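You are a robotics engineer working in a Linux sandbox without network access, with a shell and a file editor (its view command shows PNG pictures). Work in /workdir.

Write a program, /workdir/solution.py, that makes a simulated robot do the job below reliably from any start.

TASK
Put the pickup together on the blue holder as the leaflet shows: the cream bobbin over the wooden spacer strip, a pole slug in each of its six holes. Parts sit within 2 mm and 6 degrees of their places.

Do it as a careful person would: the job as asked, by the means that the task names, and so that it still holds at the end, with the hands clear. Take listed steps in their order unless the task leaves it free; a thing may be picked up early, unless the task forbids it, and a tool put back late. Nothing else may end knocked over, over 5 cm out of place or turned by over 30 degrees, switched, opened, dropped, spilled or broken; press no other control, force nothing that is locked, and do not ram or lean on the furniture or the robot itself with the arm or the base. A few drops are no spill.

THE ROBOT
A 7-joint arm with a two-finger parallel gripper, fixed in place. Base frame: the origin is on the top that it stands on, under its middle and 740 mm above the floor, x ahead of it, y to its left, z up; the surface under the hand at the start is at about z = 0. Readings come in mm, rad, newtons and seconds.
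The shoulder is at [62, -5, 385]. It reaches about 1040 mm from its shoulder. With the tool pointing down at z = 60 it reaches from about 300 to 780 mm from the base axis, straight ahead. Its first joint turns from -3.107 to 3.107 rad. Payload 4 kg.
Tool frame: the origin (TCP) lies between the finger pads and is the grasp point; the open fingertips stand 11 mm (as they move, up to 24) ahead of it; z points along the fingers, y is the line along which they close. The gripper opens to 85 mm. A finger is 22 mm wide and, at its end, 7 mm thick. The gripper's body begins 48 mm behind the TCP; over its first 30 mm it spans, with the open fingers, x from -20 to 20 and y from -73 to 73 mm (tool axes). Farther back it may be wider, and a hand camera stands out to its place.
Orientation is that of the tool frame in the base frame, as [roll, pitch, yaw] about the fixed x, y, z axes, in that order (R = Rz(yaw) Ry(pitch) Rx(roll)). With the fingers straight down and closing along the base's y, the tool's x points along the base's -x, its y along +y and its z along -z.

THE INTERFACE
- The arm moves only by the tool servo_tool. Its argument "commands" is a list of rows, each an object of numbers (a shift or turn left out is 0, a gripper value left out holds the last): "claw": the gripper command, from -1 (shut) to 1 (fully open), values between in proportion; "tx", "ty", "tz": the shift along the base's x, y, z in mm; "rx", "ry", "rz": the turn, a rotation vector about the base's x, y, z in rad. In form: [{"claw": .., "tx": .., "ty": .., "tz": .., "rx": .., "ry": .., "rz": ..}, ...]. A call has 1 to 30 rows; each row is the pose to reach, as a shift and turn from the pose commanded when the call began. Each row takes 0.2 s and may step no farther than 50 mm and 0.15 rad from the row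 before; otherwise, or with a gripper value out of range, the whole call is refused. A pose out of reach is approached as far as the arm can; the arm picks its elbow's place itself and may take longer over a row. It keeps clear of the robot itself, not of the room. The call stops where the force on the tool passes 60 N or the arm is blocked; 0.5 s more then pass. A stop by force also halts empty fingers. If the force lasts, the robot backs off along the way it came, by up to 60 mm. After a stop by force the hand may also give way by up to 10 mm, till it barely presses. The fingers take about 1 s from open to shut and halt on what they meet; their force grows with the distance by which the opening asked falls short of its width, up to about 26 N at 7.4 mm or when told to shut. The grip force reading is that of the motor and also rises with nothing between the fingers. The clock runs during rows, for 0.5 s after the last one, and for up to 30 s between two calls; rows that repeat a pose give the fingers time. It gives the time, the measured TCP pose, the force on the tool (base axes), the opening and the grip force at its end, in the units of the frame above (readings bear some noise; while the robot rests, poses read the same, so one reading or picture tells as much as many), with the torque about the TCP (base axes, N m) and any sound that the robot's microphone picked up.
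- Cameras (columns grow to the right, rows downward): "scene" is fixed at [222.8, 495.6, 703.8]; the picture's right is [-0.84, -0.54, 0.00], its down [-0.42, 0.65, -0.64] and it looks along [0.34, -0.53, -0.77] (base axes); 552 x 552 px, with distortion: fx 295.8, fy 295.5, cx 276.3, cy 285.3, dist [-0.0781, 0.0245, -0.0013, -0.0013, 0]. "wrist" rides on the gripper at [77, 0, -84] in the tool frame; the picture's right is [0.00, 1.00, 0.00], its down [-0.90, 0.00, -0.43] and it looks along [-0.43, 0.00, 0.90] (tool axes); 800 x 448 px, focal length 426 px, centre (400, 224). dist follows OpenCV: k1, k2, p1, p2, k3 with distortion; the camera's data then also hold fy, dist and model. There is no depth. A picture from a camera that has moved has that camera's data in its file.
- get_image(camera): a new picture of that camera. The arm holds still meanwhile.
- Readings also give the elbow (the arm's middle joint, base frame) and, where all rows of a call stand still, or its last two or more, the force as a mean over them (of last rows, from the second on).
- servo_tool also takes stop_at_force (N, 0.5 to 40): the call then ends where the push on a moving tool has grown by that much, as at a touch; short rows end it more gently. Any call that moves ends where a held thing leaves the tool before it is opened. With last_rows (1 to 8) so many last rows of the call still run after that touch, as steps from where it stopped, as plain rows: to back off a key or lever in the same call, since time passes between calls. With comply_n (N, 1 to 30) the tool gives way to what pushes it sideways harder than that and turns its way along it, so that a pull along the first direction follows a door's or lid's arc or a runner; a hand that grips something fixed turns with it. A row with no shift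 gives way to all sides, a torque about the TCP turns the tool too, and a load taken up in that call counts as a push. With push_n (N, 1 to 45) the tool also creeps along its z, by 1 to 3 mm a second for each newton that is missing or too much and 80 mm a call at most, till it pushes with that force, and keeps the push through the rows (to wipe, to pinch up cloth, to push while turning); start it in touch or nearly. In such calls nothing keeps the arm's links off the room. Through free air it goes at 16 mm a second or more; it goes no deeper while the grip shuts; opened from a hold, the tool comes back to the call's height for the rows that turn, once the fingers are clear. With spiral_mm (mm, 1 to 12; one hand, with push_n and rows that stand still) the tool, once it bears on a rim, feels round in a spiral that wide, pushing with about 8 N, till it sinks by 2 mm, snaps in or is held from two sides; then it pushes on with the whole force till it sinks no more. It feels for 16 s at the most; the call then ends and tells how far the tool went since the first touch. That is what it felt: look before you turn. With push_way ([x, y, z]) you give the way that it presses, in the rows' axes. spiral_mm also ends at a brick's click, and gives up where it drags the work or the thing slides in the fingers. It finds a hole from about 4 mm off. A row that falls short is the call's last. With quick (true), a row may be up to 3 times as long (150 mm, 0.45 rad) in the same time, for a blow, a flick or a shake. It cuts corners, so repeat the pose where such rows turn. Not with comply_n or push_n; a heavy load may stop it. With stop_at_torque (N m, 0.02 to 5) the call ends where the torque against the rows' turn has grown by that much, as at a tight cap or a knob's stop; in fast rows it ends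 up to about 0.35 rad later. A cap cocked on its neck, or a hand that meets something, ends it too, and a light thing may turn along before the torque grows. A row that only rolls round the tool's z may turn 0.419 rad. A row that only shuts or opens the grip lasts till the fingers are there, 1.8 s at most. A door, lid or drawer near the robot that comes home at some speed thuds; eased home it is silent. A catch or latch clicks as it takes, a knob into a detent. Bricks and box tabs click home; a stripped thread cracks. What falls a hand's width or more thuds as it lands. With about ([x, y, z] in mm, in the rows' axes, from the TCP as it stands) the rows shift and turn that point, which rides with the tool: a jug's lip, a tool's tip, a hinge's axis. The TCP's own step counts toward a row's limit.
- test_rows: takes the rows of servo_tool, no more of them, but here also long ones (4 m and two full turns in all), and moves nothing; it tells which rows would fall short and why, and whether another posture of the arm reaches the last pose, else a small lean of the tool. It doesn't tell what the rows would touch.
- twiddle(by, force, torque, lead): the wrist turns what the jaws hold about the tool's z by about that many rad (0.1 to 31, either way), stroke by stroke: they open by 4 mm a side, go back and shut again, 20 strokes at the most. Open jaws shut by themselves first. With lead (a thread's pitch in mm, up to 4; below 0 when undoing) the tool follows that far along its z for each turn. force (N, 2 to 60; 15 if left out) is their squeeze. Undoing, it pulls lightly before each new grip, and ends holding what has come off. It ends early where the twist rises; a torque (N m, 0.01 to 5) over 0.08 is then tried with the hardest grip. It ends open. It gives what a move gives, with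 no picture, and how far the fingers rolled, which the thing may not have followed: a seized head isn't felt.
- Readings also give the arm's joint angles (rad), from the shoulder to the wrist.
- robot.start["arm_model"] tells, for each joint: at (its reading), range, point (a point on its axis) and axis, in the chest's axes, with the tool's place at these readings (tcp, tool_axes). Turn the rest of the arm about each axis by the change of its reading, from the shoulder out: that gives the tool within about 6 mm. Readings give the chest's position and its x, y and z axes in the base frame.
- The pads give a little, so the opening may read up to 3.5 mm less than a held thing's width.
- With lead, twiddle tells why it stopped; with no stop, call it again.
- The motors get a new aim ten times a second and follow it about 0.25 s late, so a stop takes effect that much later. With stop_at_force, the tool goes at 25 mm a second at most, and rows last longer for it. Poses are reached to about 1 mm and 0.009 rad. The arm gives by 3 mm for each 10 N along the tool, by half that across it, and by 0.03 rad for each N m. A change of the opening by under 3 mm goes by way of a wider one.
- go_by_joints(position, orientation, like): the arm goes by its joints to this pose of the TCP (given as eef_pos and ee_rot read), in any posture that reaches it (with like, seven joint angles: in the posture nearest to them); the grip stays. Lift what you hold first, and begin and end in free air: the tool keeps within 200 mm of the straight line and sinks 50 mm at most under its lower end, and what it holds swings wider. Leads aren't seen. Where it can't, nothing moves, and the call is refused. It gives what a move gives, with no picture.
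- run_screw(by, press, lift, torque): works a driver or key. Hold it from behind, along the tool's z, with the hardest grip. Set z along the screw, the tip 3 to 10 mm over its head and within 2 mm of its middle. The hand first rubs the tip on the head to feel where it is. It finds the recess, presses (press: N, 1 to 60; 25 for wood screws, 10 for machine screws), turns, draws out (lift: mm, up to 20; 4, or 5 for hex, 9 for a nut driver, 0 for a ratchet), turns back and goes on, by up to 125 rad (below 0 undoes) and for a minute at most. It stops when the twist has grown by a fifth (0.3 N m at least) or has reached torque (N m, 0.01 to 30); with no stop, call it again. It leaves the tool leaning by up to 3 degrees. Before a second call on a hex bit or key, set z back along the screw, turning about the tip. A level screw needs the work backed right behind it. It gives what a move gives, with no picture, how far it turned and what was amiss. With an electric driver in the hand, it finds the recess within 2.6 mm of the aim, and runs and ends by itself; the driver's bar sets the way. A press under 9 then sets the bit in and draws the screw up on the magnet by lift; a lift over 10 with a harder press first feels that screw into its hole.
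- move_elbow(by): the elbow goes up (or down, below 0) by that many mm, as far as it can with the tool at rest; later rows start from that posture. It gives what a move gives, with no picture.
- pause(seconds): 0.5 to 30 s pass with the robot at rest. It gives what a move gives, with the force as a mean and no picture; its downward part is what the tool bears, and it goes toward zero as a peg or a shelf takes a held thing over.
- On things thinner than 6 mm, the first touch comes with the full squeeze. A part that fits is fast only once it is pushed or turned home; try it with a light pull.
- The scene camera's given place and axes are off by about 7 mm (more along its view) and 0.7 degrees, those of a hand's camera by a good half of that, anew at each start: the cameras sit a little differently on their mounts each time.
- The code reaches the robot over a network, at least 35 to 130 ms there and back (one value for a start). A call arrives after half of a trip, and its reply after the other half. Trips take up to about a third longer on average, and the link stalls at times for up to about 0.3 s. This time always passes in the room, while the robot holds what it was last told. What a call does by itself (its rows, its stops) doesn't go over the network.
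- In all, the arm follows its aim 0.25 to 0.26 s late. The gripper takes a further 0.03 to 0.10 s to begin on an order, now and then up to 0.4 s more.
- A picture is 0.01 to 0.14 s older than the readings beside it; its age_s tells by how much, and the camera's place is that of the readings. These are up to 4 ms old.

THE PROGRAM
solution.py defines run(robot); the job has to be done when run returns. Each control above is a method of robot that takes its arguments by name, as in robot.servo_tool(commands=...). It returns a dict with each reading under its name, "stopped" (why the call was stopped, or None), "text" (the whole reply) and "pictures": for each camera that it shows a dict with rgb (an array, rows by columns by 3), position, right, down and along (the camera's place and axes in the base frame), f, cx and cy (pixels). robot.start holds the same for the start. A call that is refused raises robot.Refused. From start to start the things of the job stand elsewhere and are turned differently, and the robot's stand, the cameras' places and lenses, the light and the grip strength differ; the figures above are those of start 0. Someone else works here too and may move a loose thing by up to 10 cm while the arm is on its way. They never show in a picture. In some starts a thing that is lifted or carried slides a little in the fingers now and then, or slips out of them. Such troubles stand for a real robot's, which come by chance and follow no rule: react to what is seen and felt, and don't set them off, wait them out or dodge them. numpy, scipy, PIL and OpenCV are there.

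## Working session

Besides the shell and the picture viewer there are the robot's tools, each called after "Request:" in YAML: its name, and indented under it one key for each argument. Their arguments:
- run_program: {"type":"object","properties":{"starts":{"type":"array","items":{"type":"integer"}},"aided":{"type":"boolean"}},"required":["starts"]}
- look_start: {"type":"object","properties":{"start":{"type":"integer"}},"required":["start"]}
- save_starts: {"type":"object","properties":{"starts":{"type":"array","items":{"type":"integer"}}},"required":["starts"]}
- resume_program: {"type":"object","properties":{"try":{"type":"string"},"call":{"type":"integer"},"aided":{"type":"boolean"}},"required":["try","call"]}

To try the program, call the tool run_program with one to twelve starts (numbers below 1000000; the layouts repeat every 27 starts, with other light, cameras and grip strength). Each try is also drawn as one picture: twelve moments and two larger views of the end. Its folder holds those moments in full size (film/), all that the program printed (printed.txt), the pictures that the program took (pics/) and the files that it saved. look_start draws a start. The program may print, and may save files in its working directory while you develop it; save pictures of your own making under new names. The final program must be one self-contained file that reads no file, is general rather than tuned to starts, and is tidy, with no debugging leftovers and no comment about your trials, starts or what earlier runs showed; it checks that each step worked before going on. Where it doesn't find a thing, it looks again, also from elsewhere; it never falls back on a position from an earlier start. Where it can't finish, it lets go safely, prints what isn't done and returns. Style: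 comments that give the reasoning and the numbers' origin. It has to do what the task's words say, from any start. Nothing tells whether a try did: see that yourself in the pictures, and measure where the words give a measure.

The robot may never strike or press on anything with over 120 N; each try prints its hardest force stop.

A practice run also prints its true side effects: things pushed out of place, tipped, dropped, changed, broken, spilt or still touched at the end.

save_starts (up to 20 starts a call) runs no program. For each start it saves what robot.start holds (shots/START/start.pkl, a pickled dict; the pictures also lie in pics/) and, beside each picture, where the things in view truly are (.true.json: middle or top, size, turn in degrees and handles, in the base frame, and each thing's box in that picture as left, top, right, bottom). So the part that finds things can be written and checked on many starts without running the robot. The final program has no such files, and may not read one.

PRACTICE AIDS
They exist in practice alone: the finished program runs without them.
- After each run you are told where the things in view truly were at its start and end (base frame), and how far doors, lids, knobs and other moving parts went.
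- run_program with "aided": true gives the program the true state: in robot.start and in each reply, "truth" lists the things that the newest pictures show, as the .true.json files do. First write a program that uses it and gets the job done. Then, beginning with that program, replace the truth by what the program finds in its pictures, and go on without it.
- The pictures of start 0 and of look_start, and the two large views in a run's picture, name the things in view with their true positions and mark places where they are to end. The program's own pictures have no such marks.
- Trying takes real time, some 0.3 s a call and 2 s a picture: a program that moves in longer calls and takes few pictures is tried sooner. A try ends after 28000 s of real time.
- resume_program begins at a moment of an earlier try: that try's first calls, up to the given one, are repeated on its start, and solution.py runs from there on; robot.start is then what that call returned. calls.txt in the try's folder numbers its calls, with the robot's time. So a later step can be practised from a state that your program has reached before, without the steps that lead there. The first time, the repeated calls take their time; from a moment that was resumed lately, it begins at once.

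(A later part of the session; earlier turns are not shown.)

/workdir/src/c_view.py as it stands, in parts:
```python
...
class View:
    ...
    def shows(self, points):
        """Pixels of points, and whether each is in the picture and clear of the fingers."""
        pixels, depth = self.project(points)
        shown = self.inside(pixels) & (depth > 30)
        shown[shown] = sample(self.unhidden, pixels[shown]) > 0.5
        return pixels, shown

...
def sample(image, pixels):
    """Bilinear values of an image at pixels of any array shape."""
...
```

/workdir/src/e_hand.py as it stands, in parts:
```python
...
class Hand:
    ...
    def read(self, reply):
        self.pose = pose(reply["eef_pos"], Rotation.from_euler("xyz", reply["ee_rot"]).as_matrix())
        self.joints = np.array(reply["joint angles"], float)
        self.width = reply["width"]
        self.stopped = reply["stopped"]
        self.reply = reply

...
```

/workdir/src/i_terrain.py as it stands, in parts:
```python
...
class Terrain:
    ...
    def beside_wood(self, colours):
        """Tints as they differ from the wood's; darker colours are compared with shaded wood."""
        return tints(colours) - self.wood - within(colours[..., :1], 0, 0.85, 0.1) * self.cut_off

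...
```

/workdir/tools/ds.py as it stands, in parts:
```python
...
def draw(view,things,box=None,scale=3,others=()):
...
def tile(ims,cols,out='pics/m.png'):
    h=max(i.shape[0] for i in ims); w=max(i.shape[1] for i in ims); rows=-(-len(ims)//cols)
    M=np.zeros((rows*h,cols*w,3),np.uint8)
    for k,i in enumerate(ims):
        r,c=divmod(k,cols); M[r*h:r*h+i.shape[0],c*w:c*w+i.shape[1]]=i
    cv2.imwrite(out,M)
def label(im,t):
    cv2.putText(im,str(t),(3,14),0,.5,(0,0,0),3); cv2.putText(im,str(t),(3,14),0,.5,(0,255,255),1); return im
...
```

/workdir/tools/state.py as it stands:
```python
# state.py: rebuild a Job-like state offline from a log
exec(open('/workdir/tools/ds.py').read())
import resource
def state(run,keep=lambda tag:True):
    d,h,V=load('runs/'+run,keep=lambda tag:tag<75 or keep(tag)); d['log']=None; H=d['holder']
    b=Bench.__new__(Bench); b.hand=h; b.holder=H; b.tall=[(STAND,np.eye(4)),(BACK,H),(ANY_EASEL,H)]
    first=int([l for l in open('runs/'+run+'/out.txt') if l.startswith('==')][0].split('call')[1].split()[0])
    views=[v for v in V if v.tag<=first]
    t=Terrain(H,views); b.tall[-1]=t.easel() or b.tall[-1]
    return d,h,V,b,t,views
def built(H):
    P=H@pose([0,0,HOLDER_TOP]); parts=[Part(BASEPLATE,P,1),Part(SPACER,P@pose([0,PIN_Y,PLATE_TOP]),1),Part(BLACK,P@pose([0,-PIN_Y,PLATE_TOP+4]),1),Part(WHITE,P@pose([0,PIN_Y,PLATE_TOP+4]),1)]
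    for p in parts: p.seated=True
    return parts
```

```bash
cd /workdir && cat src/f_parts.py src/g_bench.py src/i_terrain.py src/j_search.py
```

```text
# ---------------------------------------------------------------------------------------------
# The parts. All sizes were measured with the hand camera, by fitting these models to close
# pictures from several sides. Each part's origin is the middle of its underside, x its long way.
# ---------------------------------------------------------------------------------------------

BOARD_TOP = 8.7
HOLDER_TOP = 16.0
PIN_X, PIN_Y = 31.0, 9.6                  # the baseplate's four brass pins
PLATE_TOP = 10.0
HOLE_XS = 10.0 * (np.arange(6) - 2.5)     # a bobbin's poles
SLUG_RADIUS, SLUG_LENGTH = 2.4, 14.0


def holder_shape():
    # Its edges are bevelled, so that they show 0.3 mm inside the 112 x 60 mm block.
    shape = Shape(3.0).box((-55.7, 55.7), (-29.7, 29.7), (0, HOLDER_TOP), foot=0.5)
    for s in (1, -1):
        shape.peg(s * 41, 0, 1.9, (HOLDER_TOP, HOLDER_TOP + 5))
    return shape


def board_shape():
    """What is fixed round the holder, in its frame: board, brown rack and four wooden rests."""
    shape = Shape(6.0).box((-210, 210), (-90, 90), (-BOARD_TOP, 0), 0.3, 0)
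    shape.box((85, 195), (-73, 3), (0, 4))
    for x in (-163, -117):
        for y in (64, 22):
            shape.box((x - 3, x + 3), (y - 11, y + 11), (0, 8), 0.3, 0)
    return shape


def baseplate_shape():
    """The dark keeper bar lies on its -y side."""
    shape = Shape().box((-35.1, 35.1), (-18.9, 18.9), (PLATE_TOP - 1.5, PLATE_TOP))
    shape.box((-34.9, 34.9), (-12.7, -6.6), (PLATE_TOP, PLATE_TOP + 3.9))
    for s in (1, -1):
        shape.box((s * 35, s * 47.4), (-6.9, 6.9), (0, 1.9))
        shape.box((s * 33.5, s * 35), (-6.9, 6.9), (0, PLATE_TOP - 1.5), 0, 0)
        shape.ring(s * 41, 0, 1.9, 2.6)
        shape.box((s * 29, s * 32.5), (-4.9, 4.9), (PLATE_TOP, PLATE_TOP + 3), 0.6, 0.2)
        shape.peg(s * PIN_X, PIN_Y, 1.3, (PLATE_TOP, 21))
        shape.peg(s * PIN_X, -PIN_Y, 1.3, (PLATE_TOP + 3.9, 21))
    return shape


def spacer_shape():
    shape = Shape().box((-35, 35), (-3.1, 3.1), (0, 4))
    for s in (1, -1):
        shape.ring(s * PIN_X, 0, 4, 1.87).ring(s * PIN_X, 0, 0, 1.87, -1)
    return shape


def magnet_shape():
    """Its ends count threefold: a strip of shadow has the same long edges, but no such ends."""
    shape = Shape().box((-27.95, 27.95), (-6, 6), (0, 3.9))
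    shape.edges[np.abs(shape.edges[:, 0]) > 27.9, 12] = 3
    return shape


def bobbin_shape(screws):
    shape = Shape().stadium(26.65, 9.25, (11, 12)).stadium(26.65, 9.25, (0, 1), 0.5, 0.5)
    shape.stadium(26.65, 8.6, (1, 11), 0, 0, wall=1)
    for z, face in ((12, 1), (0, -1)):
        for x in (PIN_X, -PIN_X):
            shape.ring(x, 0, z, 1.75, face, 0.4 if screws else 1)
        for x in HOLE_XS:
            if not screws:
                shape.ring(x, 0, z, 2.6, face)
            elif face > 0:
                shape.ring(x, 0, 13.4, 2.6).peg(x, 0, 2.4, (12, 13.3), wall=0)
    return shape


def slug_shape():
    shape = Shape(1.2).peg(0, 0, SLUG_RADIUS, (0.3, SLUG_LENGTH - 0.4))
    shape.ring(0, 0, SLUG_LENGTH - 0.3, 2.3, 1, height=SLUG_LENGTH)
    return shape.ring(0, 0, 0.3, 2.3, -1, height=SLUG_LENGTH)


class Kind:
    """What there is to know about a sort of part.

    tints: ranges of the colours it shows, as they differ from the wood's (see tints()).
    turns: the turns after which it is the same part. entry: how high over its seat it first can
    catch on something. drop: from how high it may be let go, being guided the rest of the way.
    least: the likeness (see likeness()) that close pictures give it, and not its look-alikes.
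    """

    def __init__(self, name, shape, size, tints, turns, entry, drop, least):
        self.name, self.shape, self.size, self.tints = name, shape, np.array(size), tints
        self.turns = [pose(self.middle - R @ self.middle, R) for R in turns]
        self.entry, self.drop, self.least = entry, drop, least

    @property
    def middle(self):
        return self.size[2] / 2 * UP


GREY = ((-0.3, -0.05), (-0.5, -0.09), (-1.2, 1))
PALE = ((-0.3, -0.01), (-0.5, -0.15), (-0.6, 1))        # a small grey spot, blurred with wood
DARK = ((-0.3, -0.03), (-0.5, -0.2), (-3, -0.5))
SLATE = ((-0.21, -0.06), (-0.38, -0.2), (-3, -0.1))     # even in glare, the holder is bluer
SHEEN = ((-0.21, 0.05), (-0.38, -0.01), (-3, -0.62))    # a dark face that mirrors the wood
MIRROR = ((-0.1, 0.01), (-0.1, 0.05), (-1, -0.6))       # leaning sheet metal shows the wood, darker
CREAM = ((-0.3, -0.06), (-0.5, -0.07), (0, 1))          # bright light bleaches it to white
DULL = ((-0.1, -0.04), (-0.1, 0.02), (-0.5, 0))         # cream that faces away from the lamp
RED_WOOD = ((0.3, 0.52), (-0.08, 0.15), (-1.1, -0.2))
GREEN = ((-0.75, -0.45), (-0.1, 0.1), (-3, 1))
COPPER = ((0.3, 1.2), (0.1, 1), (-2, 0.2))
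END_FOR_END = [np.eye(3), rot_z(np.pi)]
ANY_WAY = END_FOR_END + [rot_x(np.pi), rot_y(np.pi)]

HOLDER, BOARD = holder_shape(), board_shape()
BASEPLATE = Kind("baseplate", baseplate_shape(), (76, 38, 10), [GREY, MIRROR], [np.eye(3)],
                 6, 3, 0.26)
SPACER = Kind("spacer strip", spacer_shape(), (70, 6.2, 4), [RED_WOOD], ANY_WAY, 12, 6, 0.33)
MAGNET = Kind("magnet", magnet_shape(), (56, 12, 3.9), [SLATE, SHEEN], ANY_WAY, 4, 4.4, 0.42)
BLACK = Kind("black bobbin", bobbin_shape(True), (70, 18.5, 12), [DARK, COPPER], END_FOR_END,
             8, 4, 0.28)
WHITE = Kind("cream bobbin", bobbin_shape(False), (70, 18.5, 12), [CREAM, DULL, COPPER], ANY_WAY,
             12, 6.5, 0.33)
SLUG = Kind("pole slug", slug_shape(), (4.8, 4.8, SLUG_LENGTH), [GREY, PALE],
            [np.eye(3), rot_x(np.pi)], 12, 8.5, 0.21)
HOLDER_KIND = Kind("holder", HOLDER, (112, 60, HOLDER_TOP), [], END_FOR_END, 0, 0, 0)


# ---------------------------------------------------------------------------------------------
# The workplace, and moves that keep clear of it.
# ---------------------------------------------------------------------------------------------

# Spheres round the hand and the wrist, outlined from the scene camera: tool's x, y, z, radius.
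BODY = np.array([(0, 50, -50, 26), (0, -50, -50, 26), (81, 0, -97, 28), (0, 0, -110, 45),
                 (-50, 0, -105, 28), (56, 30, -150, 25), (56, -30, -150, 25), (0, 0, -180, 48),
                 (0, 0, -260, 50), (0, 0, -320, 55)], float)
STAND = Shape().box((-125, 125), (-115, 230), (0, 105))   # the plate that the arm stands on
# The leaflet leans back by 150 mm over its height. Before its foot is seen, it may be anywhere
# off the board's left end.
EASEL = Shape().prism([(-3, 0), (165, 0), (165, 270), (140, 270)], -450, 2)
ANY_EASEL = Shape().box((-720, -225), (-125, 125), (-10, 262))
BACK = Shape().box((-900, 900), (520, 1500), (-10, 1500))   # two more easels, and the wall
CRUISE = 62.0   # over the tallest things about: the guitar (45 mm), the finished pickup (53 mm)
HIGH = 310.0    # over the easels, which are 265 mm tall


class Views:
    """The tool's turns and the places in the picture from which a view is chosen."""

    turns = np.repeat([0, 0.3, -0.3, 0.7, -0.7, 1.2, -1.2, 1.8, -1.8, 2.5, -2.5, np.pi], 33)
    tilts = np.tile([(0, 0)] + [(size * np.cos(k * np.pi / 4), size * np.sin(k * np.pi / 4))
                                for size in (0.12, 0.25, 0.38, 0.52) for k in range(8)], (12, 1))
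    axes = np.array([tool_turn(turn, tilt) for turn, tilt in zip(turns, tilts)])
    # Pixels from the middle; the upper part of the picture is the one the fingers leave free.
    pixels = np.array([(u, v) for u in range(-210, 211, 70) for v in (-100, -40, 20)])


class Bench:
    """What is known of the workplace, and the ways to move and look about in it."""

    def __init__(self, robot):
        self.hand = Hand(robot)
        self.holder = None
        self.tall = [(STAND, np.eye(4))]

    def fingertips(self, T, width=None):
        width = self.hand.width if width is None else width
        return apply(T, [(x, s * (width / 2 + 7), tip_ahead(width)) for x in (-11, 11)
                         for s in (1, -1)])

    def lowest(self, T):
        return min(self.fingertips(T)[:, 2].min(), (apply(T, BODY[:, :3])[:, 2] - BODY[:, 3]).min())

    def room(self, T, width=None):
        """The gap between the hand at T and the tall things."""
        points = np.vstack([apply(T, BODY[:, :3]), self.fingertips(T, width)])
        radii = np.r_[BODY[:, 3], np.full(4, 6)]
        return min((shape.distance(apply(inv(place), points)) - radii).min()
                   for shape, place in self.tall)

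    def route(self, T, floor, laps):
        """The rows of the shortest way to T that crosses over the floor height, or None."""
        here = self.hand.pose
        least = min(12, self.room(here) - 1, self.room(T) - 1)
        detours = [[]]
        if self.holder is not None:
            over = apply(self.holder, [40, 40, 130])
            detours += [[pose(over, end[:3, :3]) for end in (here, T)]]
        for height in (floor, floor + 60, HIGH):
            for detour in detours:
                stops = [shifted(stop, max(0, height - self.lowest(stop)) * UP)
                         for stop in (here, *detour, T)]
                stops, poses = [here, *stops, T], []
                for k, (A, B) in enumerate(zip(stops, stops[1:])):
                    turning = k == len(stops) // 2 - 1
                    if np.abs(A - B).max() > 0.01 or turning and laps:
                        poses += way(A, B, laps=laps * turning)
                if all(self.room(P) >= least and reachable(P, 1) for P in poses):
                    return poses
        return None

    def travel(self, T, floor=CRUISE):
        """Goes to T through free air, turning the way round that the last joint allows."""
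        hand, limit = self.hand, np.pi + 0.2   # the elbow makes up for a little
        for attempt in range(4):
            spin = hand.spin_at(T)
            poses = self.route(T, floor, -int(np.sign(spin)) * (abs(spin) > limit))
            if poses is None:
                raise Setback("there is no free way")
            if not poses or hand.follow(poses):
                return
            if hand.stopped:
                raise Setback(hand.stopped)
            if abs(hand.joints[6]) > 3 and limit > 3:
                limit = 3
            elif attempt < 2:
                self.untwist()
        raise Setback("the arm can't get there")

    def untwist(self):
        """The wrist swings wide as it flips back, so that this is done high over the holder."""
        place = self.hand.pose[:3, 3] if self.holder is None else self.holder[:3, 3]
        T = pose([*place[:2], HIGH + 50], tool_turn(yaw_and_tilt(self.hand.pose)[0]))
        poses = self.route(T, CRUISE, 0)
        if poses is not None and (not poses or self.hand.follow(poses)):
            self.hand.untwist()

    def look_at(self, point, far, sight, yaw=None, pixel=None, floor=CRUISE):
        """Takes a picture of a point, as nearly as may be along the wanted line of sight.

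        yaw and pixel: the tool's yaw and the point's place in the picture, where they matter.
        """
        hand = self.hand
        firm = yaw is not None
        axes = rot_z(yaw if firm else yaw_and_tilt(hand.pose)[0]) @ Views.axes
        rays = unit(np.c_[Views.pixels, np.full(len(Views.pixels), 426)])
        sights = np.einsum("aij,bj->abi", axes, rays @ CAMERA[:3, :3].T)
        aside = np.linalg.norm(Views.pixels - (pixel or (0, -40)), axis=1)
        cost = (3 * np.arccos(np.clip(sights @ unit(sight), -1, 1))
                + (np.abs(Views.turns) * (0.6 if firm else 0.25)
                   + 1.2 * np.linalg.norm(Views.tilts, axis=1))[:, None]
                + aside / (60 if pixel else 700))
        farther = np.array([0, 25, 60, 110])
        cost = cost[..., None] + farther / 90
        tried = 0
        for index in np.argsort(cost, axis=None)[:4000]:
            a, b, c = np.unravel_index(index, cost.shape)
            T = pose(point - sights[a, b] * (far + farther[c]) - axes[a] @ CAMERA[:3, 3], axes[a])
            if (abs(spin_of(T)) < 2.7 and self.lowest(T) > floor - 8 and reachable(T)
                    and self.room(T) > 15):
                try:
                    self.travel(T, min(floor, self.lowest(T)))
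                    return hand.look()
                except Setback:
                    tried += 1
                    if tried == 3:
                        break
        return None

    def yaw_for(self, point, spin):
        """The tool's yaw over a point, for an angle of the last joint."""
        return spin + np.arctan2(point[1], point[0] - SHOULDER[0]) - np.pi


def slanted(direction, angle):
    """A line of sight that leans from straight down toward a compass direction."""
    return np.array([np.sin(angle) * np.cos(direction), np.sin(angle) * np.sin(direction),
                     -np.cos(angle)])


# ---------------------------------------------------------------------------------------------
# A height map of the bench, in the holder's frame, for the fingers to find their way down.
# ---------------------------------------------------------------------------------------------

FRONT_EDGE = -134.0   # of the bench, in the holder's y; beyond it the pictures show the floor


def tints(image):
    """Red over green, green over blue, and green, as logarithms: shade leaves the first two."""
    red, green, blue = np.moveaxis(np.log(image + 0.03), -1, 0)
    return np.stack([red - green, green - blue, green], -1)


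def within(values, low, high, soft):
    """1 between low and high, falling to 0 at soft beyond them."""
    return np.clip(1 + np.minimum(values - low, high - values) / soft, 0, 1)


def gather(views, image_of, points):
    """Sums images of the views at points; gives the sums and how many views show each point."""
    total, seen = np.zeros((2, *points.shape[:-1]), np.float32)
    for view in views:
        pixels, shown = view.shows(points)
        if shown.any():
            total[shown] += sample(image_of(view), pixels[shown])
            seen += shown
    return total, seen


class Terrain:
    """Knows the board by its model, and other things by where no bare bench is to be seen."""

    CORNER, SIZE = np.array([-340, -200]), (520, 760)   # cells of 1 mm: rows along y, columns x
    LEVELS = np.array([1.5, 4, 7, 10, 14, 18, 23, 30, 38, 46])

    def __init__(self, holder, views):
        self.holder = holder
        self.ground, self.clutter = np.zeros((2, *self.SIZE), np.float32)
        rows, columns = np.mgrid[:self.SIZE[0]:2, :self.SIZE[1]:2]
        self.grid = apply(holder, np.dstack([columns, rows, 0 * rows]) + [*self.CORNER, 0])
        self.build_ground([])
        self.on_bench = rows + self.CORNER[1] > FRONT_EDGE
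        # Most of the board is bare, so that the median there is the tint of wood in this light.
        board = apply(holder, [(x, y, 0) for x in range(-200, 80, 10) for y in range(-85, 90, 10)])
        seen = [(view, view.project(board)[0]) for view in views]
        colours = np.vstack([sample(view.image, pixels[view.inside(pixels)])
< truncated lines 317-573 >
... T, views, others):
    """From 0 to 1, how well edges and colours bear out that a part of the kind is at T."""
    def colour(shares, along=0):
        points = apply(T, kind.middle + kind.size * np.array(shares) + [along, 0, 0])
        return np.array([suits(kind.tints, tints_at(terrain, view, points, others))
                         for view in views])

    inner = colour([(x, y, z) for x in np.linspace(-0.4, 0.4, 11) for y in (-0.3, 0.3)
                    for z in (0, 0.4)])
    edges = (match(kind.shape, T, views, others, 1.5 * kind.size[0])
             * within(sunk(kind.shape, T, others), -np.inf, 2.5, 3))
    if kind is MAGNET and abs(T[2, 2]) > 0.9 and terrain.on_pickup(T[:3, 3]):
        # The empty slot has much the same edges, but mirrors the light from one side at least.
        return np.sqrt(edges) * min((mean_seen(votes, 1, 1) for votes in inner), default=0)
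    # A longer thing or a shadow of the same colour goes on beyond the ends.
    beyond = kind.shape.skin[:, 0].max() + 7
    ends = [mean_seen(colour([(0, y, 0.4) for y in (-0.2, 0, 0.2)], s * beyond), 3, 0.5)
            for s in (1, -1)]
    return edges * min(1, 0.2 + mean_seen(inner, 44)) * (1 - 0.4 * max(ends))


def sunk(shape, T, others):
    """How deep a pose reaches into the bench, or into the others, of which the board is first."""
    skin = apply(T, shape.skin[::5])
    return max(others[0][1][2, 3] - BOARD_TOP - skin[:, 2].min(),
               *(-np.percentile(other.distance(apply(inv(place), skin)), 5)
                 for other, place in others))


def merit(shape, T, views, others):
    """The match, less for a pose in the bench, board or holder, which are known to 0.7 mm.

    The outline of a bar that leans on an edge fits a flatter pose inside that edge just as well.
    """
    return match(shape, T, views, others) - 0.15 * max(sunk(shape, T, others[:2]) - 0.7, 0)


def best_fit(shape, starts, views, reaches, others, spread=None, judge=match):
    """Fits from each start; gives (score, pose) of each, the best first."""
    poses = [fit(shape, start, views, reaches, others, spread=spread) for start in starts]
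    return sorted(((judge(shape, T, views, others), T) for T in poses), key=lambda f: -f[0])


def polish(shape, T, views, others):
    """A fit can catch on a neighbouring edge; starts a little aside get it out of that."""
    steps = np.diag([3, 2.5, 2.5, 0.2, 0.06, 0.06])
    score, T = best_fit(shape, [T], views, (4, 3, 2, 2, 1.5, 1.5), others, judge=merit)[0]
    for _ in range(3):
        starts = [nudge(T, sign * step) for step in steps for sign in (1, -1)]
        better, found = best_fit(shape, starts, views, (4, 3, 2, 1.5), others, judge=merit)[0]
        if better < score + 0.02:
            break
        score, T = best_fit(shape, [found], views, (1.5, 1.5), others, judge=merit)[0]
    return T


def fit_any_way(terrain, kind, T, views, others):
    """The best pose near T, however the part may lie. The right way up is the likeliest."""
    def rank(found):
        return found[0] - 0.08 * (Part(kind, found[1], 0).tilt > 1.2)

    shape, tries = kind.shape, []
    for start in attitudes(terrain, kind, T):
        start = fit(shape, start, views[:3], (9, 7, 5), others,
                    spread=[10, 10, 2, 0.005, 0.005, 0.5])
        tries += best_fit(shape, [start], views[:3], (5, 3, 2), others, judge=merit)
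        score, best = max(tries, key=rank)
        if len(tries) >= 4 and score > 0.62 and lean(best) < 0.15:
            break
    starts = [found for _, found in sorted(tries, key=rank)[-4:]]
    tries = sorted(best_fit(shape, starts, views, (4, 3, 2, 1.5), others, judge=merit), key=rank)
    if tries[-1][0] > 0.25:
        polished = [polish(shape, T, views[:4], others) for _, T in tries[-2:]]
        tries = [(merit(shape, T, views, others), T) for T in polished]
    return max(tries, key=rank)[1]


def find_part(terrain, kind, views, parts):
    """The best of the places where a long part may be, or None."""
    best = None
    for T in likely_poses(terrain, kind, views, parts):
        near = best_views(views, kind, T, 5)
        others = terrain.around(T, parts)
        T = fit_any_way(terrain, kind, T, near, others)
        part = Part(kind, T, likeness(terrain, kind, T, near, others))
        if part.score > (best.score if best else 0.3):
            best = part
        if part.score > 0.55:
            break
    return best


def slug_poses(foot):
    """A slug over a point of the ground: standing, and lying in any of eight directions."""
    lying = [rot_z(k * np.pi / 8) @ rot_y(np.pi / 2) for k in range(8)]
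    return [pose(foot)], [pose(foot + SLUG_RADIUS * UP - R @ SLUG.middle, R) for R in lying]


def slug_likeness(terrain, T, views, others):
    """A slug's sides mirror the ground, but the top of a standing one is a grey spot, and along
    a lying one runs a grey streak. Unlike other things' edges, these end on all four sides."""
    standing, middle = abs(T[2, 2]) > 0.7, apply(T, SLUG.middle)
    stations, lanes = np.meshgrid([-1, 0, 1], np.linspace(-1.6, 1.6, 5), indexing="ij")
    long, wide, end = (1, 0.5, 5) if standing else (5, 1, 10.5)
    zones = np.array([np.dstack([x + length * stations, y + wide * lanes]) for x, y, length in (
        (0, 0, long), (0, 6, long), (0, -6, long), (end, 0, 1), (-end, 0, 1))])
    votes = [np.zeros((7, 0))]
    for view in views:
        sight = unit(middle - view.eye)
        across = unit(np.cross(sight, T[:3, 0 if standing else 2]))
        if standing:
            points = middle + 7.2 * UP + zones @ [np.cross(across, sight), across]
            points[0, ..., 2] = middle[2] + 7.2
        else:
            points = middle - SLUG_RADIUS * sight + zones @ [T[:3, 2], across]
        # Known parts that show beside it don't count: the sides' points are put behind those.
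        for shape, place in others[2:]:
            behind = view.eye + 1.3 * (points[1:] - view.eye)
            covered = shape.hides(apply(inv(place), behind.reshape(-1, 3)),
                                  apply(inv(place), view.eye)).reshape(4, 3, 5)
            points[1:][covered] = behind[covered]
        tinted = tints_at(terrain, view, points, others)
        vote = np.fmax.reduce(suits(SLUG.tints, tinted), 2)
        if not standing:
            # Where there is no streak, most of it is a third darker than the wood on both sides.
            light = np.sort(tinted[..., 2])[..., 2]
            ground = np.fmin.reduce(light[1:3].mean(1))
            darker = within(light - ground, -1.5, -0.3, 0.2) * within(ground, -0.7, 1, 0.2)
            vote[[0, 3, 4]] = np.fmax(vote, 0.8 * darker)[[0, 3, 4]]
        votes.append(np.vstack([vote, np.fmax.reduce(suits([GREEN], tinted[1:3]), 2)]))
    spot, *sides, left, right = np.hstack(votes)
    # On the green mailer's rim there is a white tab of about a slug's length.
    tab = abs(mean_seen(left, 1) - mean_seen(right, 1)) * (not standing)
    # One side may have a grey neighbour.
    sides = np.sort([mean_seen(side, 3, 0.3) for side in sides]) @ [0, 0, 0.65, 0.35]
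    # The ends and screws of bigger things look much alike, but have no free air round them.
    ring = middle + [rot_z(k * np.pi / 8) @ [9, 0, 0] for k in range(16)]
    taken = terrain.read(terrain.clutter, ring) > terrain.read(terrain.ground, ring) + 6
    for shape, place in others:
        taken &= shape.distance(apply(inv(place), ring)) > 4
    return (match(SLUG.shape, T, views, others, 60) * max(mean_seen(spot, 6) - sides, 0)
            * max(1 - 1.5 * taken.mean(), 0.5) * (1 - 0.55 * tab))


def fit_slug(terrain, starts, views, others):
    """A slug either stands or lies on something level; only the mailer's 2 mm aren't known."""
    standing = abs(starts[0][2, 2]) > 0.7
    spread = [5, 5, 1, 0.002, 0.002, 0.002] if standing else [1, 5, 5, 0.5, 0.002, 0.002]
    _, T = best_fit(SLUG.shape, starts, views, (5, 4, 3, 2), others, spread)[0]
    # The ends of a lying one are too short to draw the fit to them from afar.
    poses = [fit(SLUG.shape, T @ pose(along * UP), views, (3, 2, 1.5, 1.5), others,
                 spread=spread) for along in ((0,) if standing else (0, 3, -3, 6, -6))]
    return max((Part(SLUG, T, slug_likeness(terrain, T, views, others)) for T in poses),
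               key=lambda part: part.score)


def find_slugs(terrain, views, parts):
    """All that look like slugs, the likeliest first. Their sides mirror what is about, but the
    top of a standing one is grey, and so is a streak along the back of a lying one."""
    grey = {view: coloured(terrain, SLUG, view) for view in views}
    odd = {view: np.maximum(grey[view], 0.6 - terrain.bare(view)) * terrain.over_bench(view)
           for view in views}
    # The print on the boxes has grey spots too, and so have the guitar's metal parts.
    tall = terrain.clutter[::2, ::2] > terrain.grid[..., 2] + 6
    free = open_cells(terrain, parts, 2) * (1 - cv2.blur(tall.astype(np.float32), (11, 11)))
    # A slug gets onto the holder or the pickup only by a fall; what stands there is a pin or screw.
    low = terrain.grid[..., 2] < BOARD_TOP + 10
    found = []
    for lying, (images, height) in enumerate(((grey, SLUG_LENGTH), (odd, 1.6 * SLUG_RADIUS))):
        votes, seen = gather(views, images.get, terrain.grid + height * UP)
        votes = votes / np.maximum(seen, 2)
        spot = cv2.GaussianBlur(votes, (0, 0), 0.8) - cv2.blur(votes, (9, 9))
        for row, column in peaks(spot * free * (low | bool(lying)), 50, 3, 0.05):
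            starts = slug_poses(terrain.grid[row, column])[lying]
            near = best_views(views, SLUG, starts[0], 5)
            found.append(fit_slug(terrain, starts, near, terrain.around(starts[0], parts)))
    slugs, known = [], [part for part in parts if part.kind is SLUG]
    for part in sorted(found, key=lambda part: -part.score):
        if (part.score > 0.15 and all(np.linalg.norm(part.middle - s.middle) > 7 for s in slugs)
                and all(np.linalg.norm(part.middle - s.middle) > 4 for s in known)):
            slugs.append(part)
    return slugs


def bedded(terrain, shape, T, views, others):
    """A level pose set down on the ground, if it is near it.

    The shadow at a part's foot hides its lowest edges, so that it seems up to 1 mm too high.
    """
    gap = terrain.gap_under(shape, T)
    if abs(gap) > 1.6:
        return T
    upright = np.abs(T[2, :3]) > 0.7
    return fit(shape, shifted(T, -gap * UP), views, (2, 1.5, 1.5), others,
               spread=np.r_[np.where(upright, 0.01, 2), np.where(upright, 0.1, 1e-4)])


def screws_seen(T, views):
    """Whether the black bobbin's screw heads are on the face where its pose T has them.

    Both faces have the same outline, but the heads are over twice as bright as the flange.
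    """
    votes = 0
    for view in views:
        facing = unit(apply(inv(T), view.eye) - BLACK.middle)[2]
        z = 12.7 if facing > 0 else -0.7
        heads, flange = (view.shows(apply(T, [(x, y, z) for x in HOLE_XS for y in ys]))
                         for ys in ((-1.2, 1.2), (-6.5, 6.5)))
        if abs(facing) > 0.25 and min(heads[1].sum(), flange[1].sum()) > 5:
            heads, flange = (np.median(sample(view.image, pixels[shown])) + 0.03
                             for pixels, shown in (heads, flange))
            votes += facing * np.clip(np.log(heads / flange) - 0.25, -0.25, 0.5)
    return votes >= 0


def refit_part(terrain, part, views, others):
    """A long part as close pictures show it near where it was thought to be."""
    kind, shape = part.kind, part.kind.shape
    score, T = best_fit(shape, [part.pose], views, (6, 4, 3, 2, 1.5, 1.5), others, judge=merit)[0]
    if score < 0.62:
        T = polish(shape, T, views, others)
    if match(shape, T, views, others) < 0.45 or sunk(shape, T, others[:2]) > 1.2:
        R = rot_z(heading(part.pose))
        any_way = fit_any_way(terrain, kind, pose(part.middle - kind.middle, R), views, others)
        T = max(T, any_way, key=lambda found: merit(shape, found, views, others))
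    if kind is BASEPLATE:
        # Only the keeper bar tells its ends apart.
        turned = polish(shape, T @ pose(turn=rot_z(np.pi)), views, others)
        T = max(T, turned, key=lambda found: match(shape, found, views, others))
    if kind is BLACK and not screws_seen(T, views):
        T = fit(shape, T @ WHITE.turns[2], views, (4, 3, 2, 1.5, 1.5), others)
    # Shadows make a thin part seem to lean a little. Lying level is the likelier, if it fits.
    face = np.abs(T[2, :3]).argmax()
    R = swing(T[:3, face] * np.sign(T[2, face]), UP) @ T[:3, :3]
    spread = np.r_[5, 5, 5, np.where(np.arange(3) == face, 0.5, 1e-4)]
    score, level = best_fit(shape, [pose(apply(T, kind.middle) - R @ kind.middle, R)], views,
                            (3, 2, 1.5, 1.5), others, spread, merit)[0]
    found = Part(kind, T, likeness(terrain, kind, T, views, others))
    if score > merit(shape, T, views, others) - 0.05:
        found.pose = bedded(terrain, shape, level, views, others)
    return found


def refit_slug(terrain, part, views, others):
    """A slug as close pictures show it near where it was thought to be."""
    T = part.pose @ SLUG.turns[int(part.pose[2, 2] < -0.7)]
    if part.placed:
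        # In its hole it shows hardly more than its top. If it stuck halfway, its sides show.
        spread = [2, 2, 1, 0.002, 0.002, 0.002]
        score, high = best_fit(SLUG.shape, [pose(T[:3, 3] + rise * UP) for rise in (3, 6, 9, 12)],
                               views, (4, 3, 2, 1.5, 1.5), others, spread)[0]
        print(f"  stuck? {score:.2f}", (high - T)[:3, 3].round(1), filled(views, T))  # DEV
        if score > 0.5 and high[2, 3] > T[2, 3] + 2.5:
            return Part(SLUG, high, score)
        return Part(SLUG, T, float(filled(views, T)))
    if T[2, 2] > 0.7:
        gap = terrain.gap_under(SLUG.shape, T)
        starts = [pose(T[:3, 3] - drop * UP) for drop in ((gap,) if abs(gap) < 4 else (0, gap))]
    else:
        starts = [pose(part.middle - R @ SLUG.middle, R) for R in
                  [rot_z(np.arctan2(T[1, 2], T[0, 2]) + turn) @ rot_y(np.pi / 2)
                   for turn in (0, 0.3, -0.3)]]
    found = fit_slug(terrain, starts, views, others)
    found.pose = bedded(terrain, SLUG.shape, found.pose, views, others)
    return found


def filled(views, T):
    """Whether there is a slug in the cream bobbin's hole at T.

    An empty hole has at most 0.3 of the flange's brightness, a slug's top at least 0.5.
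    """
    top = apply(T, [(x, y, SLUG_LENGTH) for x in (-0.8, 0.8) for y in (-0.8, 0.8)])
    flange = apply(T, [(x, y, 12) for x in (-3, 0, 3) for y in (-6, 6)])
    ratios = [sample(view.image, view.project(top)[0]).mean()
              / np.median(sample(view.image, view.project(flange)[0]))
              for view in views if view.shows(top)[1].all()]
    return len(ratios) > 0 and np.median(ratios) > 0.42
```

```bash
cd /workdir && sed -n 38,170p src/i_terrain.py
```

```text
    def __init__(self, holder, views):
        self.holder = holder
        self.ground, self.clutter = np.zeros((2, *self.SIZE), np.float32)
        rows, columns = np.mgrid[:self.SIZE[0]:2, :self.SIZE[1]:2]
        self.grid = apply(holder, np.dstack([columns, rows, 0 * rows]) + [*self.CORNER, 0])
        self.build_ground([])
        self.on_bench = rows + self.CORNER[1] > FRONT_EDGE
        # Most of the board is bare, so that the median there is the tint of wood in this light.
        board = apply(holder, [(x, y, 0) for x in range(-200, 80, 10) for y in range(-85, 90, 10)])
        seen = [(view, view.project(board)[0]) for view in views]
        colours = np.vstack([sample(view.image, pixels[view.inside(pixels)])
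                             for view, pixels in seen])
        self.wood = np.median(tints(colours), 0)
        # In very bright light the wood's red is cut off at the camera's limit, but not in shade.
        warm = colours[(colours[:, 2] < 0.9 * colours[:, 1]) & (colours[:, 0] > 0.3)]
        shaded = warm[warm[:, 0] <= max(0.93, np.percentile(warm[:, 0], 10))]
        self.cut_off = np.median(tints(shaded), 0) - np.median(tints(warm), 0)
        self.cut_off[2] = 0
        self.carve(views, holder[:3, 3], 600)

    def build_ground(self, parts):
        """The ground is what is fixed: bench, board, holder and the parts seated on it."""
        self.ground[:] = 0
        for solid in [(BOARD, self.holder), (HOLDER, self.holder)] + [
                part.solid for part in parts if part.seated]:
            self.stamp(self.ground, *solid)
        self.grid[..., 2] = self.ground[::2, ::2]

    def gap_under(self, shape, T):
        """How far a level thing's underside is over the ground that would bear it."""
        points = apply(T, shape.skin)
        points = points[points[:, 2] < points[:, 2].min() + 0.5]
        return points[:, 2].min() - np.percentile(self.read(self.ground, points), 90)

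    def cells(self, points):
        return apply(inv(self.holder), points)[..., :2] - self.CORNER

    def read(self, heights, points):
        return sample(heights, self.cells(points))

    def on_pickup(self, point):
        return self.read(self.ground, point) > BOARD_TOP + HOLDER_TOP + 6

    def outline(self, points, grow=0.0):
        """The cells under the convex hull of points."""
        mask = np.zeros(self.SIZE, np.uint8)
        hull = cv2.convexHull(np.round(16 * self.cells(points)).astype(np.int32))
        cv2.fillConvexPoly(mask, hull, 1, shift=4)
        if grow:
            cv2.polylines(mask, [hull], True, 1, int(2 * grow), shift=4)
        return mask > 0

    def stamp(self, heights, shape, T):
        for corners in shape.prisms:
            corners = apply(T, corners)
            under = self.outline(corners)
            heights[under] = np.maximum(heights[under], corners[:, 2].max())

    def beside_wood(self, colours):
        """Tints as they differ from the wood's; darker colours are compared with shaded wood."""
        return tints(colours) - self.wood - within(colours[..., :1], 0, 0.85, 0.1) * self.cut_off

    def tinted(self, view):
        return self.beside_wood(cv2.GaussianBlur(view.image, (0, 0), 0.8))

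    def over_bench(self, view, columns=None, rows=None):
        """False for the pixels (of all, if none are given) that look past the bench's edge."""
        edge = apply(self.holder, [(x, FRONT_EDGE + 1, -BOARD_TOP) for x in (100, 0)])
        normal = np.cross(*(edge - view.eye)) @ view.camera[:3, :3]
        if columns is None:
            rows, columns = np.ogrid[:view.size[1], :view.size[0]]
        return (normal[0] * (columns - view.centre[0]) + normal[1] * (rows - view.centre[1])
                + normal[2] * view.f > 0)

    def around(self, T, parts):
        """The things that may hide something at T."""
        return [(BOARD, self.holder), (HOLDER, self.holder)] + [
            part.solid for part in parts if np.linalg.norm(part.middle - T[:3, 3]) < 90]

    def bare(self, view):
        """For each pixel, from 0 to 1, how surely it shows wood, the flat mailer or the floor."""
        if view.bare is None:
            red, yellow, light = np.moveaxis(self.tinted(view), 2, 0)
            # Where the red channel is near its limit, it tells too little red.
            red = np.where(view.image[..., 0] > 0.9, np.maximum(red, 0), red)
            wood = (within(red, -0.04, 0.1, 0.03) * within(yellow, -0.06, 0.16, 0.04)
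                    * within(light, -0.9, 1, 0.2))
            mailer = within(red, -0.7, -0.48, 0.06) * within(yellow, -0.06, 0.05, 0.03)
            view.bare = np.max([wood, mailer, ~self.over_bench(view)], 0).astype(np.float32)
        return view.bare

    def carve(self, views, middle, radius):
        """A point in the air is free if some picture shows bare ground behind it.

        A thing stands on the ground, so that its height is that of the lowest free point.
        """
        # The rack and the holder are not of wood, and only parts lie on them.
        todo = ((np.linalg.norm(self.grid[..., :2] - middle[:2], axis=2) < radius)
                & (self.grid[..., 2] < self.holder[2, 3] + 1) & self.on_bench)
        heights = np.full(todo.shape, np.nan, np.float32)
        for level in self.LEVELS:
            air = self.grid[todo] + level * UP
            free, seen = gather(views, self.bare, air)
            free = free > np.minimum(1.2, 0.35 * seen)
            if level == self.LEVELS[0]:
                heights[todo] = np.where(free, 0, np.where(seen >= 2, air[:, 2], np.nan))
                todo[todo] = ~free & (seen >= 2)
            else:
                heights[todo] = air[:, 2]
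                todo[todo] = ~free
        heights = np.where(np.isnan(heights), self.clutter[::2, ::2], heights)
        # Shiny things mirror the wood here and there, which leaves holes in them.
        self.clutter = ndimage.grey_closing(heights, 3).repeat(2, 0).repeat(2, 1)

    def clear(self, part):
        """Forgets what was seen where a part lay."""
        self.clutter[self.outline(apply(part.pose, part.kind.shape.skin), 2.5)] = 0

    def easel(self):
        """The leaflet's easel as a shape and its pose, from its white foot; None if not seen."""
        # It reaches in from the map's left, before the guitar. Parts that touch it are narrower
        # than the opening, and its print leaves holes.
        labels, _ = ndimage.label(ndimage.binary_opening(self.clutter[:300, :135] > 0,
                                                         np.ones((41, 21))))
        rows, columns = np.nonzero(np.isin(labels, labels[:, 15]) & (labels > 0))
        if len(rows) < 2000:
            return None
        corner = self.CORNER + [columns.max(), rows.min()]
        return EASEL, self.holder @ pose([*corner, -BOARD_TOP], np.roll(np.eye(3), 1, 0))
```

```bash
cd /workdir && sed -n 1,135p src/j_search.py; cat runs/043_start242/out.txt | head -40; cat tools/ds.py
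```

```text
# ---------------------------------------------------------------------------------------------
# Finding parts: their colour tells where to try, their edges in several pictures decide.
# ---------------------------------------------------------------------------------------------

class Part:
    def __init__(self, kind, T, score):
        self.kind, self.pose, self.score = kind, T, score
        self.placed = False    # let go over its seat
        self.seated = False    # and seen to be in it
        self.home = T          # once it is seated: where it would be if nothing had any play
        self.troubles = 0      # tries since it was last in the fingers
        self.drawn = 0 * UP    # the shift by which it was last drawn along

    @property
    def middle(self):
        return apply(self.pose, self.kind.middle)

    @property
    def lies(self):
        """Whether it is a slug that has fallen over."""
        return self.kind is SLUG and abs(self.pose[2, 2]) < 0.7

    @property
    def tilt(self):
        """How far it is from the right way up."""
        return min(lean(self.pose @ turn) for turn in self.kind.turns)

    @property
    def solid(self):
        return self.kind.shape, self.pose


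def suits(colours, tinted):
    """For each tint, from 0 to 1, how well it suits one of the colours."""
    return np.max([np.prod([within(tinted[..., k], *ranges[k], soft)
                            for k, soft in enumerate((0.03, 0.04, 0.15))], 0)
                   for ranges in colours], 0)


def coloured(terrain, kind, view):
    return suits(kind.tints, terrain.tinted(view)) * terrain.over_bench(view)


def tints_at(terrain, view, points, others):
    """The picture's tints at points, less the wood's; nan where they aren't to be seen."""
    flat = points.reshape(-1, 3)
    pixels, shown = view.shows(flat)
    for shape, place in others:
        shown[shown] = ~shape.hides(apply(inv(place), flat[shown]), apply(inv(place), view.eye))
    tinted = terrain.beside_wood(sample(view.image, pixels))
    # The floor is grey too; it counts as wood.
    tinted *= terrain.over_bench(view, *pixels.T)[:, None]
    return np.where(shown[:, None], tinted, np.nan).reshape(points.shape)


def mean_seen(votes, least, otherwise=0.0):
    """The mean of the votes that aren't nan, made up to at least so many with another value."""
    count = np.isfinite(votes).sum()
    return (np.nansum(votes) + otherwise * max(least - count, 0)) / max(count, least)


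def best_views(views, kind, T, count):
    """The views that show a part at T whole and near, from as many sides as may be."""
    middle, points, chosen = apply(T, kind.middle), apply(T, kind.shape.skin[::9]), []
    merits = {view: view.shows(points)[1].mean() ** 2 / np.linalg.norm(view.eye - middle)
              for view in views}
    while len(chosen) < count and max(merits.values(), default=0) > 0:
        chosen.append(max(merits, key=merits.get))
        del merits[chosen[-1]]
        for view in merits:
            apart = np.linalg.norm(unit(view.eye - middle) - unit(chosen[-1].eye - middle))
            merits[view] *= min(1, 0.5 + apart)
    return chosen


def peaks(score, count, apart, least):
    """Row and column of the highest peaks that are so many cells apart."""
    score = score.copy()
    for _ in range(count):
        row, column = np.unravel_index(score.argmax(), score.shape)
        if score[row, column] < least:
            return
        yield row, column
        cv2.circle(score, (int(column), int(row)), apart, -1, -1)


def open_cells(terrain, parts, grow):
    """The cells of the bench that no known loose part covers."""
    free = terrain.on_bench.copy()
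    for part in parts:
        if not part.seated:
            free &= ~terrain.outline(apply(part.pose, part.kind.shape.skin), grow)[::2, ::2]
    return free


def likely_poses(terrain, kind, views, parts):
    """Level poses in which a patch of the kind's colour has the kind's size, the best first."""
    length, width, height = kind.size
    # A long part rests on the highest ground under it.
    points = terrain.grid.copy()
    points[..., 2] = ndimage.maximum_filter(points[..., 2], 12) + height
    votes, seen = gather(views, lambda view: coloured(terrain, kind, view), points)
    votes = votes / np.maximum(seen, 1.5) * open_cells(terrain, parts, 1)
    y, x = np.mgrid[-50:51:2, -50:51:2]
    yaws, scores = np.arange(72) * np.pi / 36, []
    # The second half turn is for the part on its side.
    for yaw in yaws:
        beyond = np.maximum(np.abs(x * np.cos(yaw) + y * np.sin(yaw)) - length / 2,
                            np.abs(y * np.cos(yaw) - x * np.sin(yaw))
                            - (width if yaw < 3.14 else height) / 2)
        inside, around = np.clip(0.5 - beyond / 2, 0, 1), (beyond > 2) & (beyond < 7)
        scores.append(cv2.filter2D(votes, -1, inside / inside.sum() - around / around.sum())
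                      * (1 if yaw < 3.14 else 0.7))
    # The easel's foot is too wide for any part, but its print has many patches of their colours.
    wide = cv2.morphologyEx(terrain.clutter[::2, ::2], cv2.MORPH_OPEN, np.ones((31, 31))) > 0
    for row, column in peaks(np.max(scores, 0) * ~wide, 8, 14, 0.08):
        yaw = yaws[np.argmax([score[row, column] for score in scores])]
        yield pose(points[row, column] - height * UP, rot_z(heading(terrain.holder) + yaw))


def attitudes(terrain, kind, T):
    """Poses about a level one: as it is, then leaning on something, on its side or upside down."""
    middle = apply(T, kind.middle)
    for roll, pitch in ((0, 0), (0, 0.15), (0, -0.15), (0.45, 0), (-0.45, 0), (0.9, 0), (-0.9, 0),
                        (1.57, 0), (-1.57, 0), (3.14, 0)):
        for yaw in (0, np.pi) if len(kind.turns) == 1 else (0,):
            R = T[:3, :3] @ rot_z(yaw) @ rot_y(pitch) @ rot_x(roll)
            start = pose(middle - R @ kind.middle, R)
            # By an edge, it isn't known yet whether the part lies on the upper or lower level.
            points = apply(start, kind.shape.skin)
            ground = terrain.read(terrain.ground, points)
            low, high = ground.min() - points[:, 2].min(), (ground - points[:, 2]).max()
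            for rise in (low, high) if high - low > 3 else (high,):
[('black bobbin', 0.66), ('cream bobbin', 0.31), ('spacer strip', 0.7), ('magnet', 0.77), ('pole slug', 0.57), ('pole slug', 0.54), ('pole slug', 0.53), ('pole slug', 0.37), ('pole slug', 0.34), ('pole slug', 0.29)]
== baseplate call 59 t 68
  search 18 []
  search 28 []
baseplate: it wasn't found
== baseplate call 152 t 200
  base 0.70 [-0.24  0.    0.  ] [ 0.  -0.   0.1]
  refit baseplate 0.00>0.03 moved [-0.9  0.1  6.1] lean 0.0 T:[130.8 -66.6 -21.8] tilt 0
  search 18 []
  search 28 []
baseplate: it wasn't found
== baseplate call 252 t 334
  base 0.65 [ 0.18  0.25 -0.  ] [ 0. -0.  0.]
  refit baseplate 0.00>0.06 moved [-4.   0.2 25.8] lean 180.0 T:[128.5 -64.2 -19.5] tilt 0
  search 18 []
  search 28 []
baseplate: it wasn't found
Stopped: the baseplate couldn't be put in.
Not in place: baseplate, spacer strip, magnet, black bobbin, cream bobbin, pole slug, pole slug, pole slug, pole slug, pole slug, pole slug.
t 871 cpu 163 calls 351
import sys,pickle,time,glob,os
sys.path.insert(0,'/workdir/tools')
from lib import source
exec(source())
np.set_printoptions(precision=2,suppress=True,linewidth=200)
class FakeHand:
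    def __init__(s): s.mount=CAMERA; s.mount_error=np.eye(4); s.width=85; s.spin=0; s.pose=pose([450,200,200],POINT_DOWN)
def load(path,name='log.pkl',keep=lambda tag:True):
    d=pickle.load(open(path+'/'+name,'rb')); h=FakeHand(); V=[]; h.mount_error=d['mount']; h.mount=d.get('given_mount',CAMERA)
    for l in d['log']:
        if not keep(l['tag']): continue
        h.width=l['width']; G=l['given']
        pic=dict(rgb=cv2.imdecode(l['jpg'],1),right=G[:3,0],down=G[:3,1],along=G[:3,2],position=G[:3,3],f=l['f'],cx=l['centre'][0]+.5,cy=l['centre'][1]+.5)
        v=View(pic,h); v.tag=l.get('tag'); v.truth=l.get('truth'); V.append(v)
    h.width=85
    return d,h,V
def draw(view,things,box=None,scale=3,others=()):
    im=cv2.resize(view.rgb[...,::-1],None,fx=scale,fy=scale,interpolation=cv2.INTER_CUBIC)
    for k,(shape,T) in enumerate(things):
        _,_,px,_,_=edges_in_view(view,shape,T,others)
        for p in px: cv2.circle(im,tuple(np.round(((p+.5)*scale-.5)*16).astype(int).tolist()),16,[(0,0,255),(0,255,0),(255,0,255),(255,255,0)][k%4],-1,cv2.LINE_AA,4)
    if box is not None:
        c,(w,h)=box; x,y=int((c[0]-w/2)*scale),int((c[1]-h/2)*scale); im=cv2.copyMakeBorder(im,900*scale,900*scale,900*scale,900*scale,cv2.BORDER_CONSTANT)
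        x=int(np.clip(x,-900*scale,1200*scale)); y=int(np.clip(y,-900*scale,900*scale))
        im=im[y+900*scale:y+900*scale+h*scale,x+900*scale:x+900*scale+w*scale].copy()
    return im
def tile(ims,cols,out='pics/m.png'):
    h=max(i.shape[0] for i in ims); w=max(i.shape[1] for i in ims); rows=-(-len(ims)//cols)
    M=np.zeros((rows*h,cols*w,3),np.uint8)
    for k,i in enumerate(ims):
        r,c=divmod(k,cols); M[r*h:r*h+i.shape[0],c*w:c*w+i.shape[1]]=i
    cv2.imwrite(out,M)
def label(im,t):
    cv2.putText(im,str(t),(3,14),0,.5,(0,0,0),3); cv2.putText(im,str(t),(3,14),0,.5,(0,255,255),1); return im
SH={'pickup baseplate':(baseplate_shape(),22),'spacer strip':(spacer_shape(),4),'bar magnet':(magnet_shape(),4),'black bobbin':(bobbin_shape(True),12),'cream bobbin':(bobbin_shape(False),12),'pole slug':(slug_shape(),14)}
def first_truth(d):
    out=[]
    for t in d['truth']:
        if t['name'] in SH and not any(o['name']==t['name'] and (t['name']!='pole slug' or np.linalg.norm(np.subtract(o['centre'],t['centre']))<4 or sum(q['name']=='pole slug' for q in out)>=6) for o in out): out.append(t)
    return out
```

```bash
cd /workdir && cat > /tmp/a.py <<'E'
exec(open('/workdir/tools/state.py').read())
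d,h,V,b,t,views=state('043_start242',lambda tag:tag<160)
print(t.holder.round(2), t.wood,t.cut_off,len(views))
tr=[x for v in views for x in v.truth if x['name']=='pickup baseplate'][0]; print(tr)
c=np.array(tr['centre'],float)
ims=[]
for v in V:
    px,sh=v.shows(c[None])
    if sh[0]:
        ims.append(label(draw(v,[],(px[0],(200,150)),2),f'{v.tag} {np.linalg.norm(v.eye-c):.0f}'))
        pts=np.array([c+[x,y,-1] for x in(-8,0,8) for y in (-8,0,8)])
        p,s=v.shows(pts); print(v.tag,np.median(sample(v.image,p),0),np.median(t.beside_wood(sample(v.image,p)),0))
tile(ims[:16],4)
E
timeout 300 python3 /tmp/a.py
```

```text
[[ -0.71  -0.71   0.   611.69]
 [  0.71  -0.71  -0.   -52.69]
 [  0.     0.     1.     8.66]
 [  0.     0.     0.     1.  ]] [ 0.03  0.24 -0.13] [0.07 0.02 0.  ] 27
{'name': 'pickup baseplate', 'centre': [743.0, -120.0, 20.0], 'size': [95.0, 38.0, 22.0], 'yaw': 135.0, 'tilt': 0, 'foot_top_z': [9.0, 31.0]}
2 [1. 1. 1.] [-0.03 -0.24  0.16]
12 [1. 1. 1.] [-0.03 -0.24  0.15]
44 [1. 1. 1.] [-0.03 -0.24  0.15]
46 [1.   1.   0.98] [-0.03 -0.24  0.15]
49 [1. 1. 1.] [-0.03 -0.24  0.15]
51 [1. 1. 1.] [-0.03 -0.24  0.15]
61 [0.67 0.69 0.61] [-0.12 -0.16 -0.21]
63 [0.8  0.8  0.73] [-0.1  -0.16 -0.05]
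81 [1. 1. 1.] [-0.03 -0.24  0.15]
86 [0.61 0.58 0.5 ] [-0.05 -0.14 -0.38]
88 [0.81 0.79 0.69] [-0.06 -0.14 -0.08]
90 [0.74 0.72 0.63] [-0.07 -0.14 -0.16]
124 [0.44 0.42 0.36] [-0.06 -0.11 -0.66]
126 [0.54 0.51 0.44] [-0.05 -0.12 -0.48]
128 [0.95 0.92 0.81] [-0.03 -0.16  0.08]
130 [1. 1. 1.] [-0.03 -0.24  0.15]
148 [1. 1. 1.] [-0.03 -0.24  0.15]
150 [0.98 0.95 0.85] [-0.03 -0.17  0.11]
152 [0.52 0.49 0.42] [-0.04 -0.11 -0.52]
```

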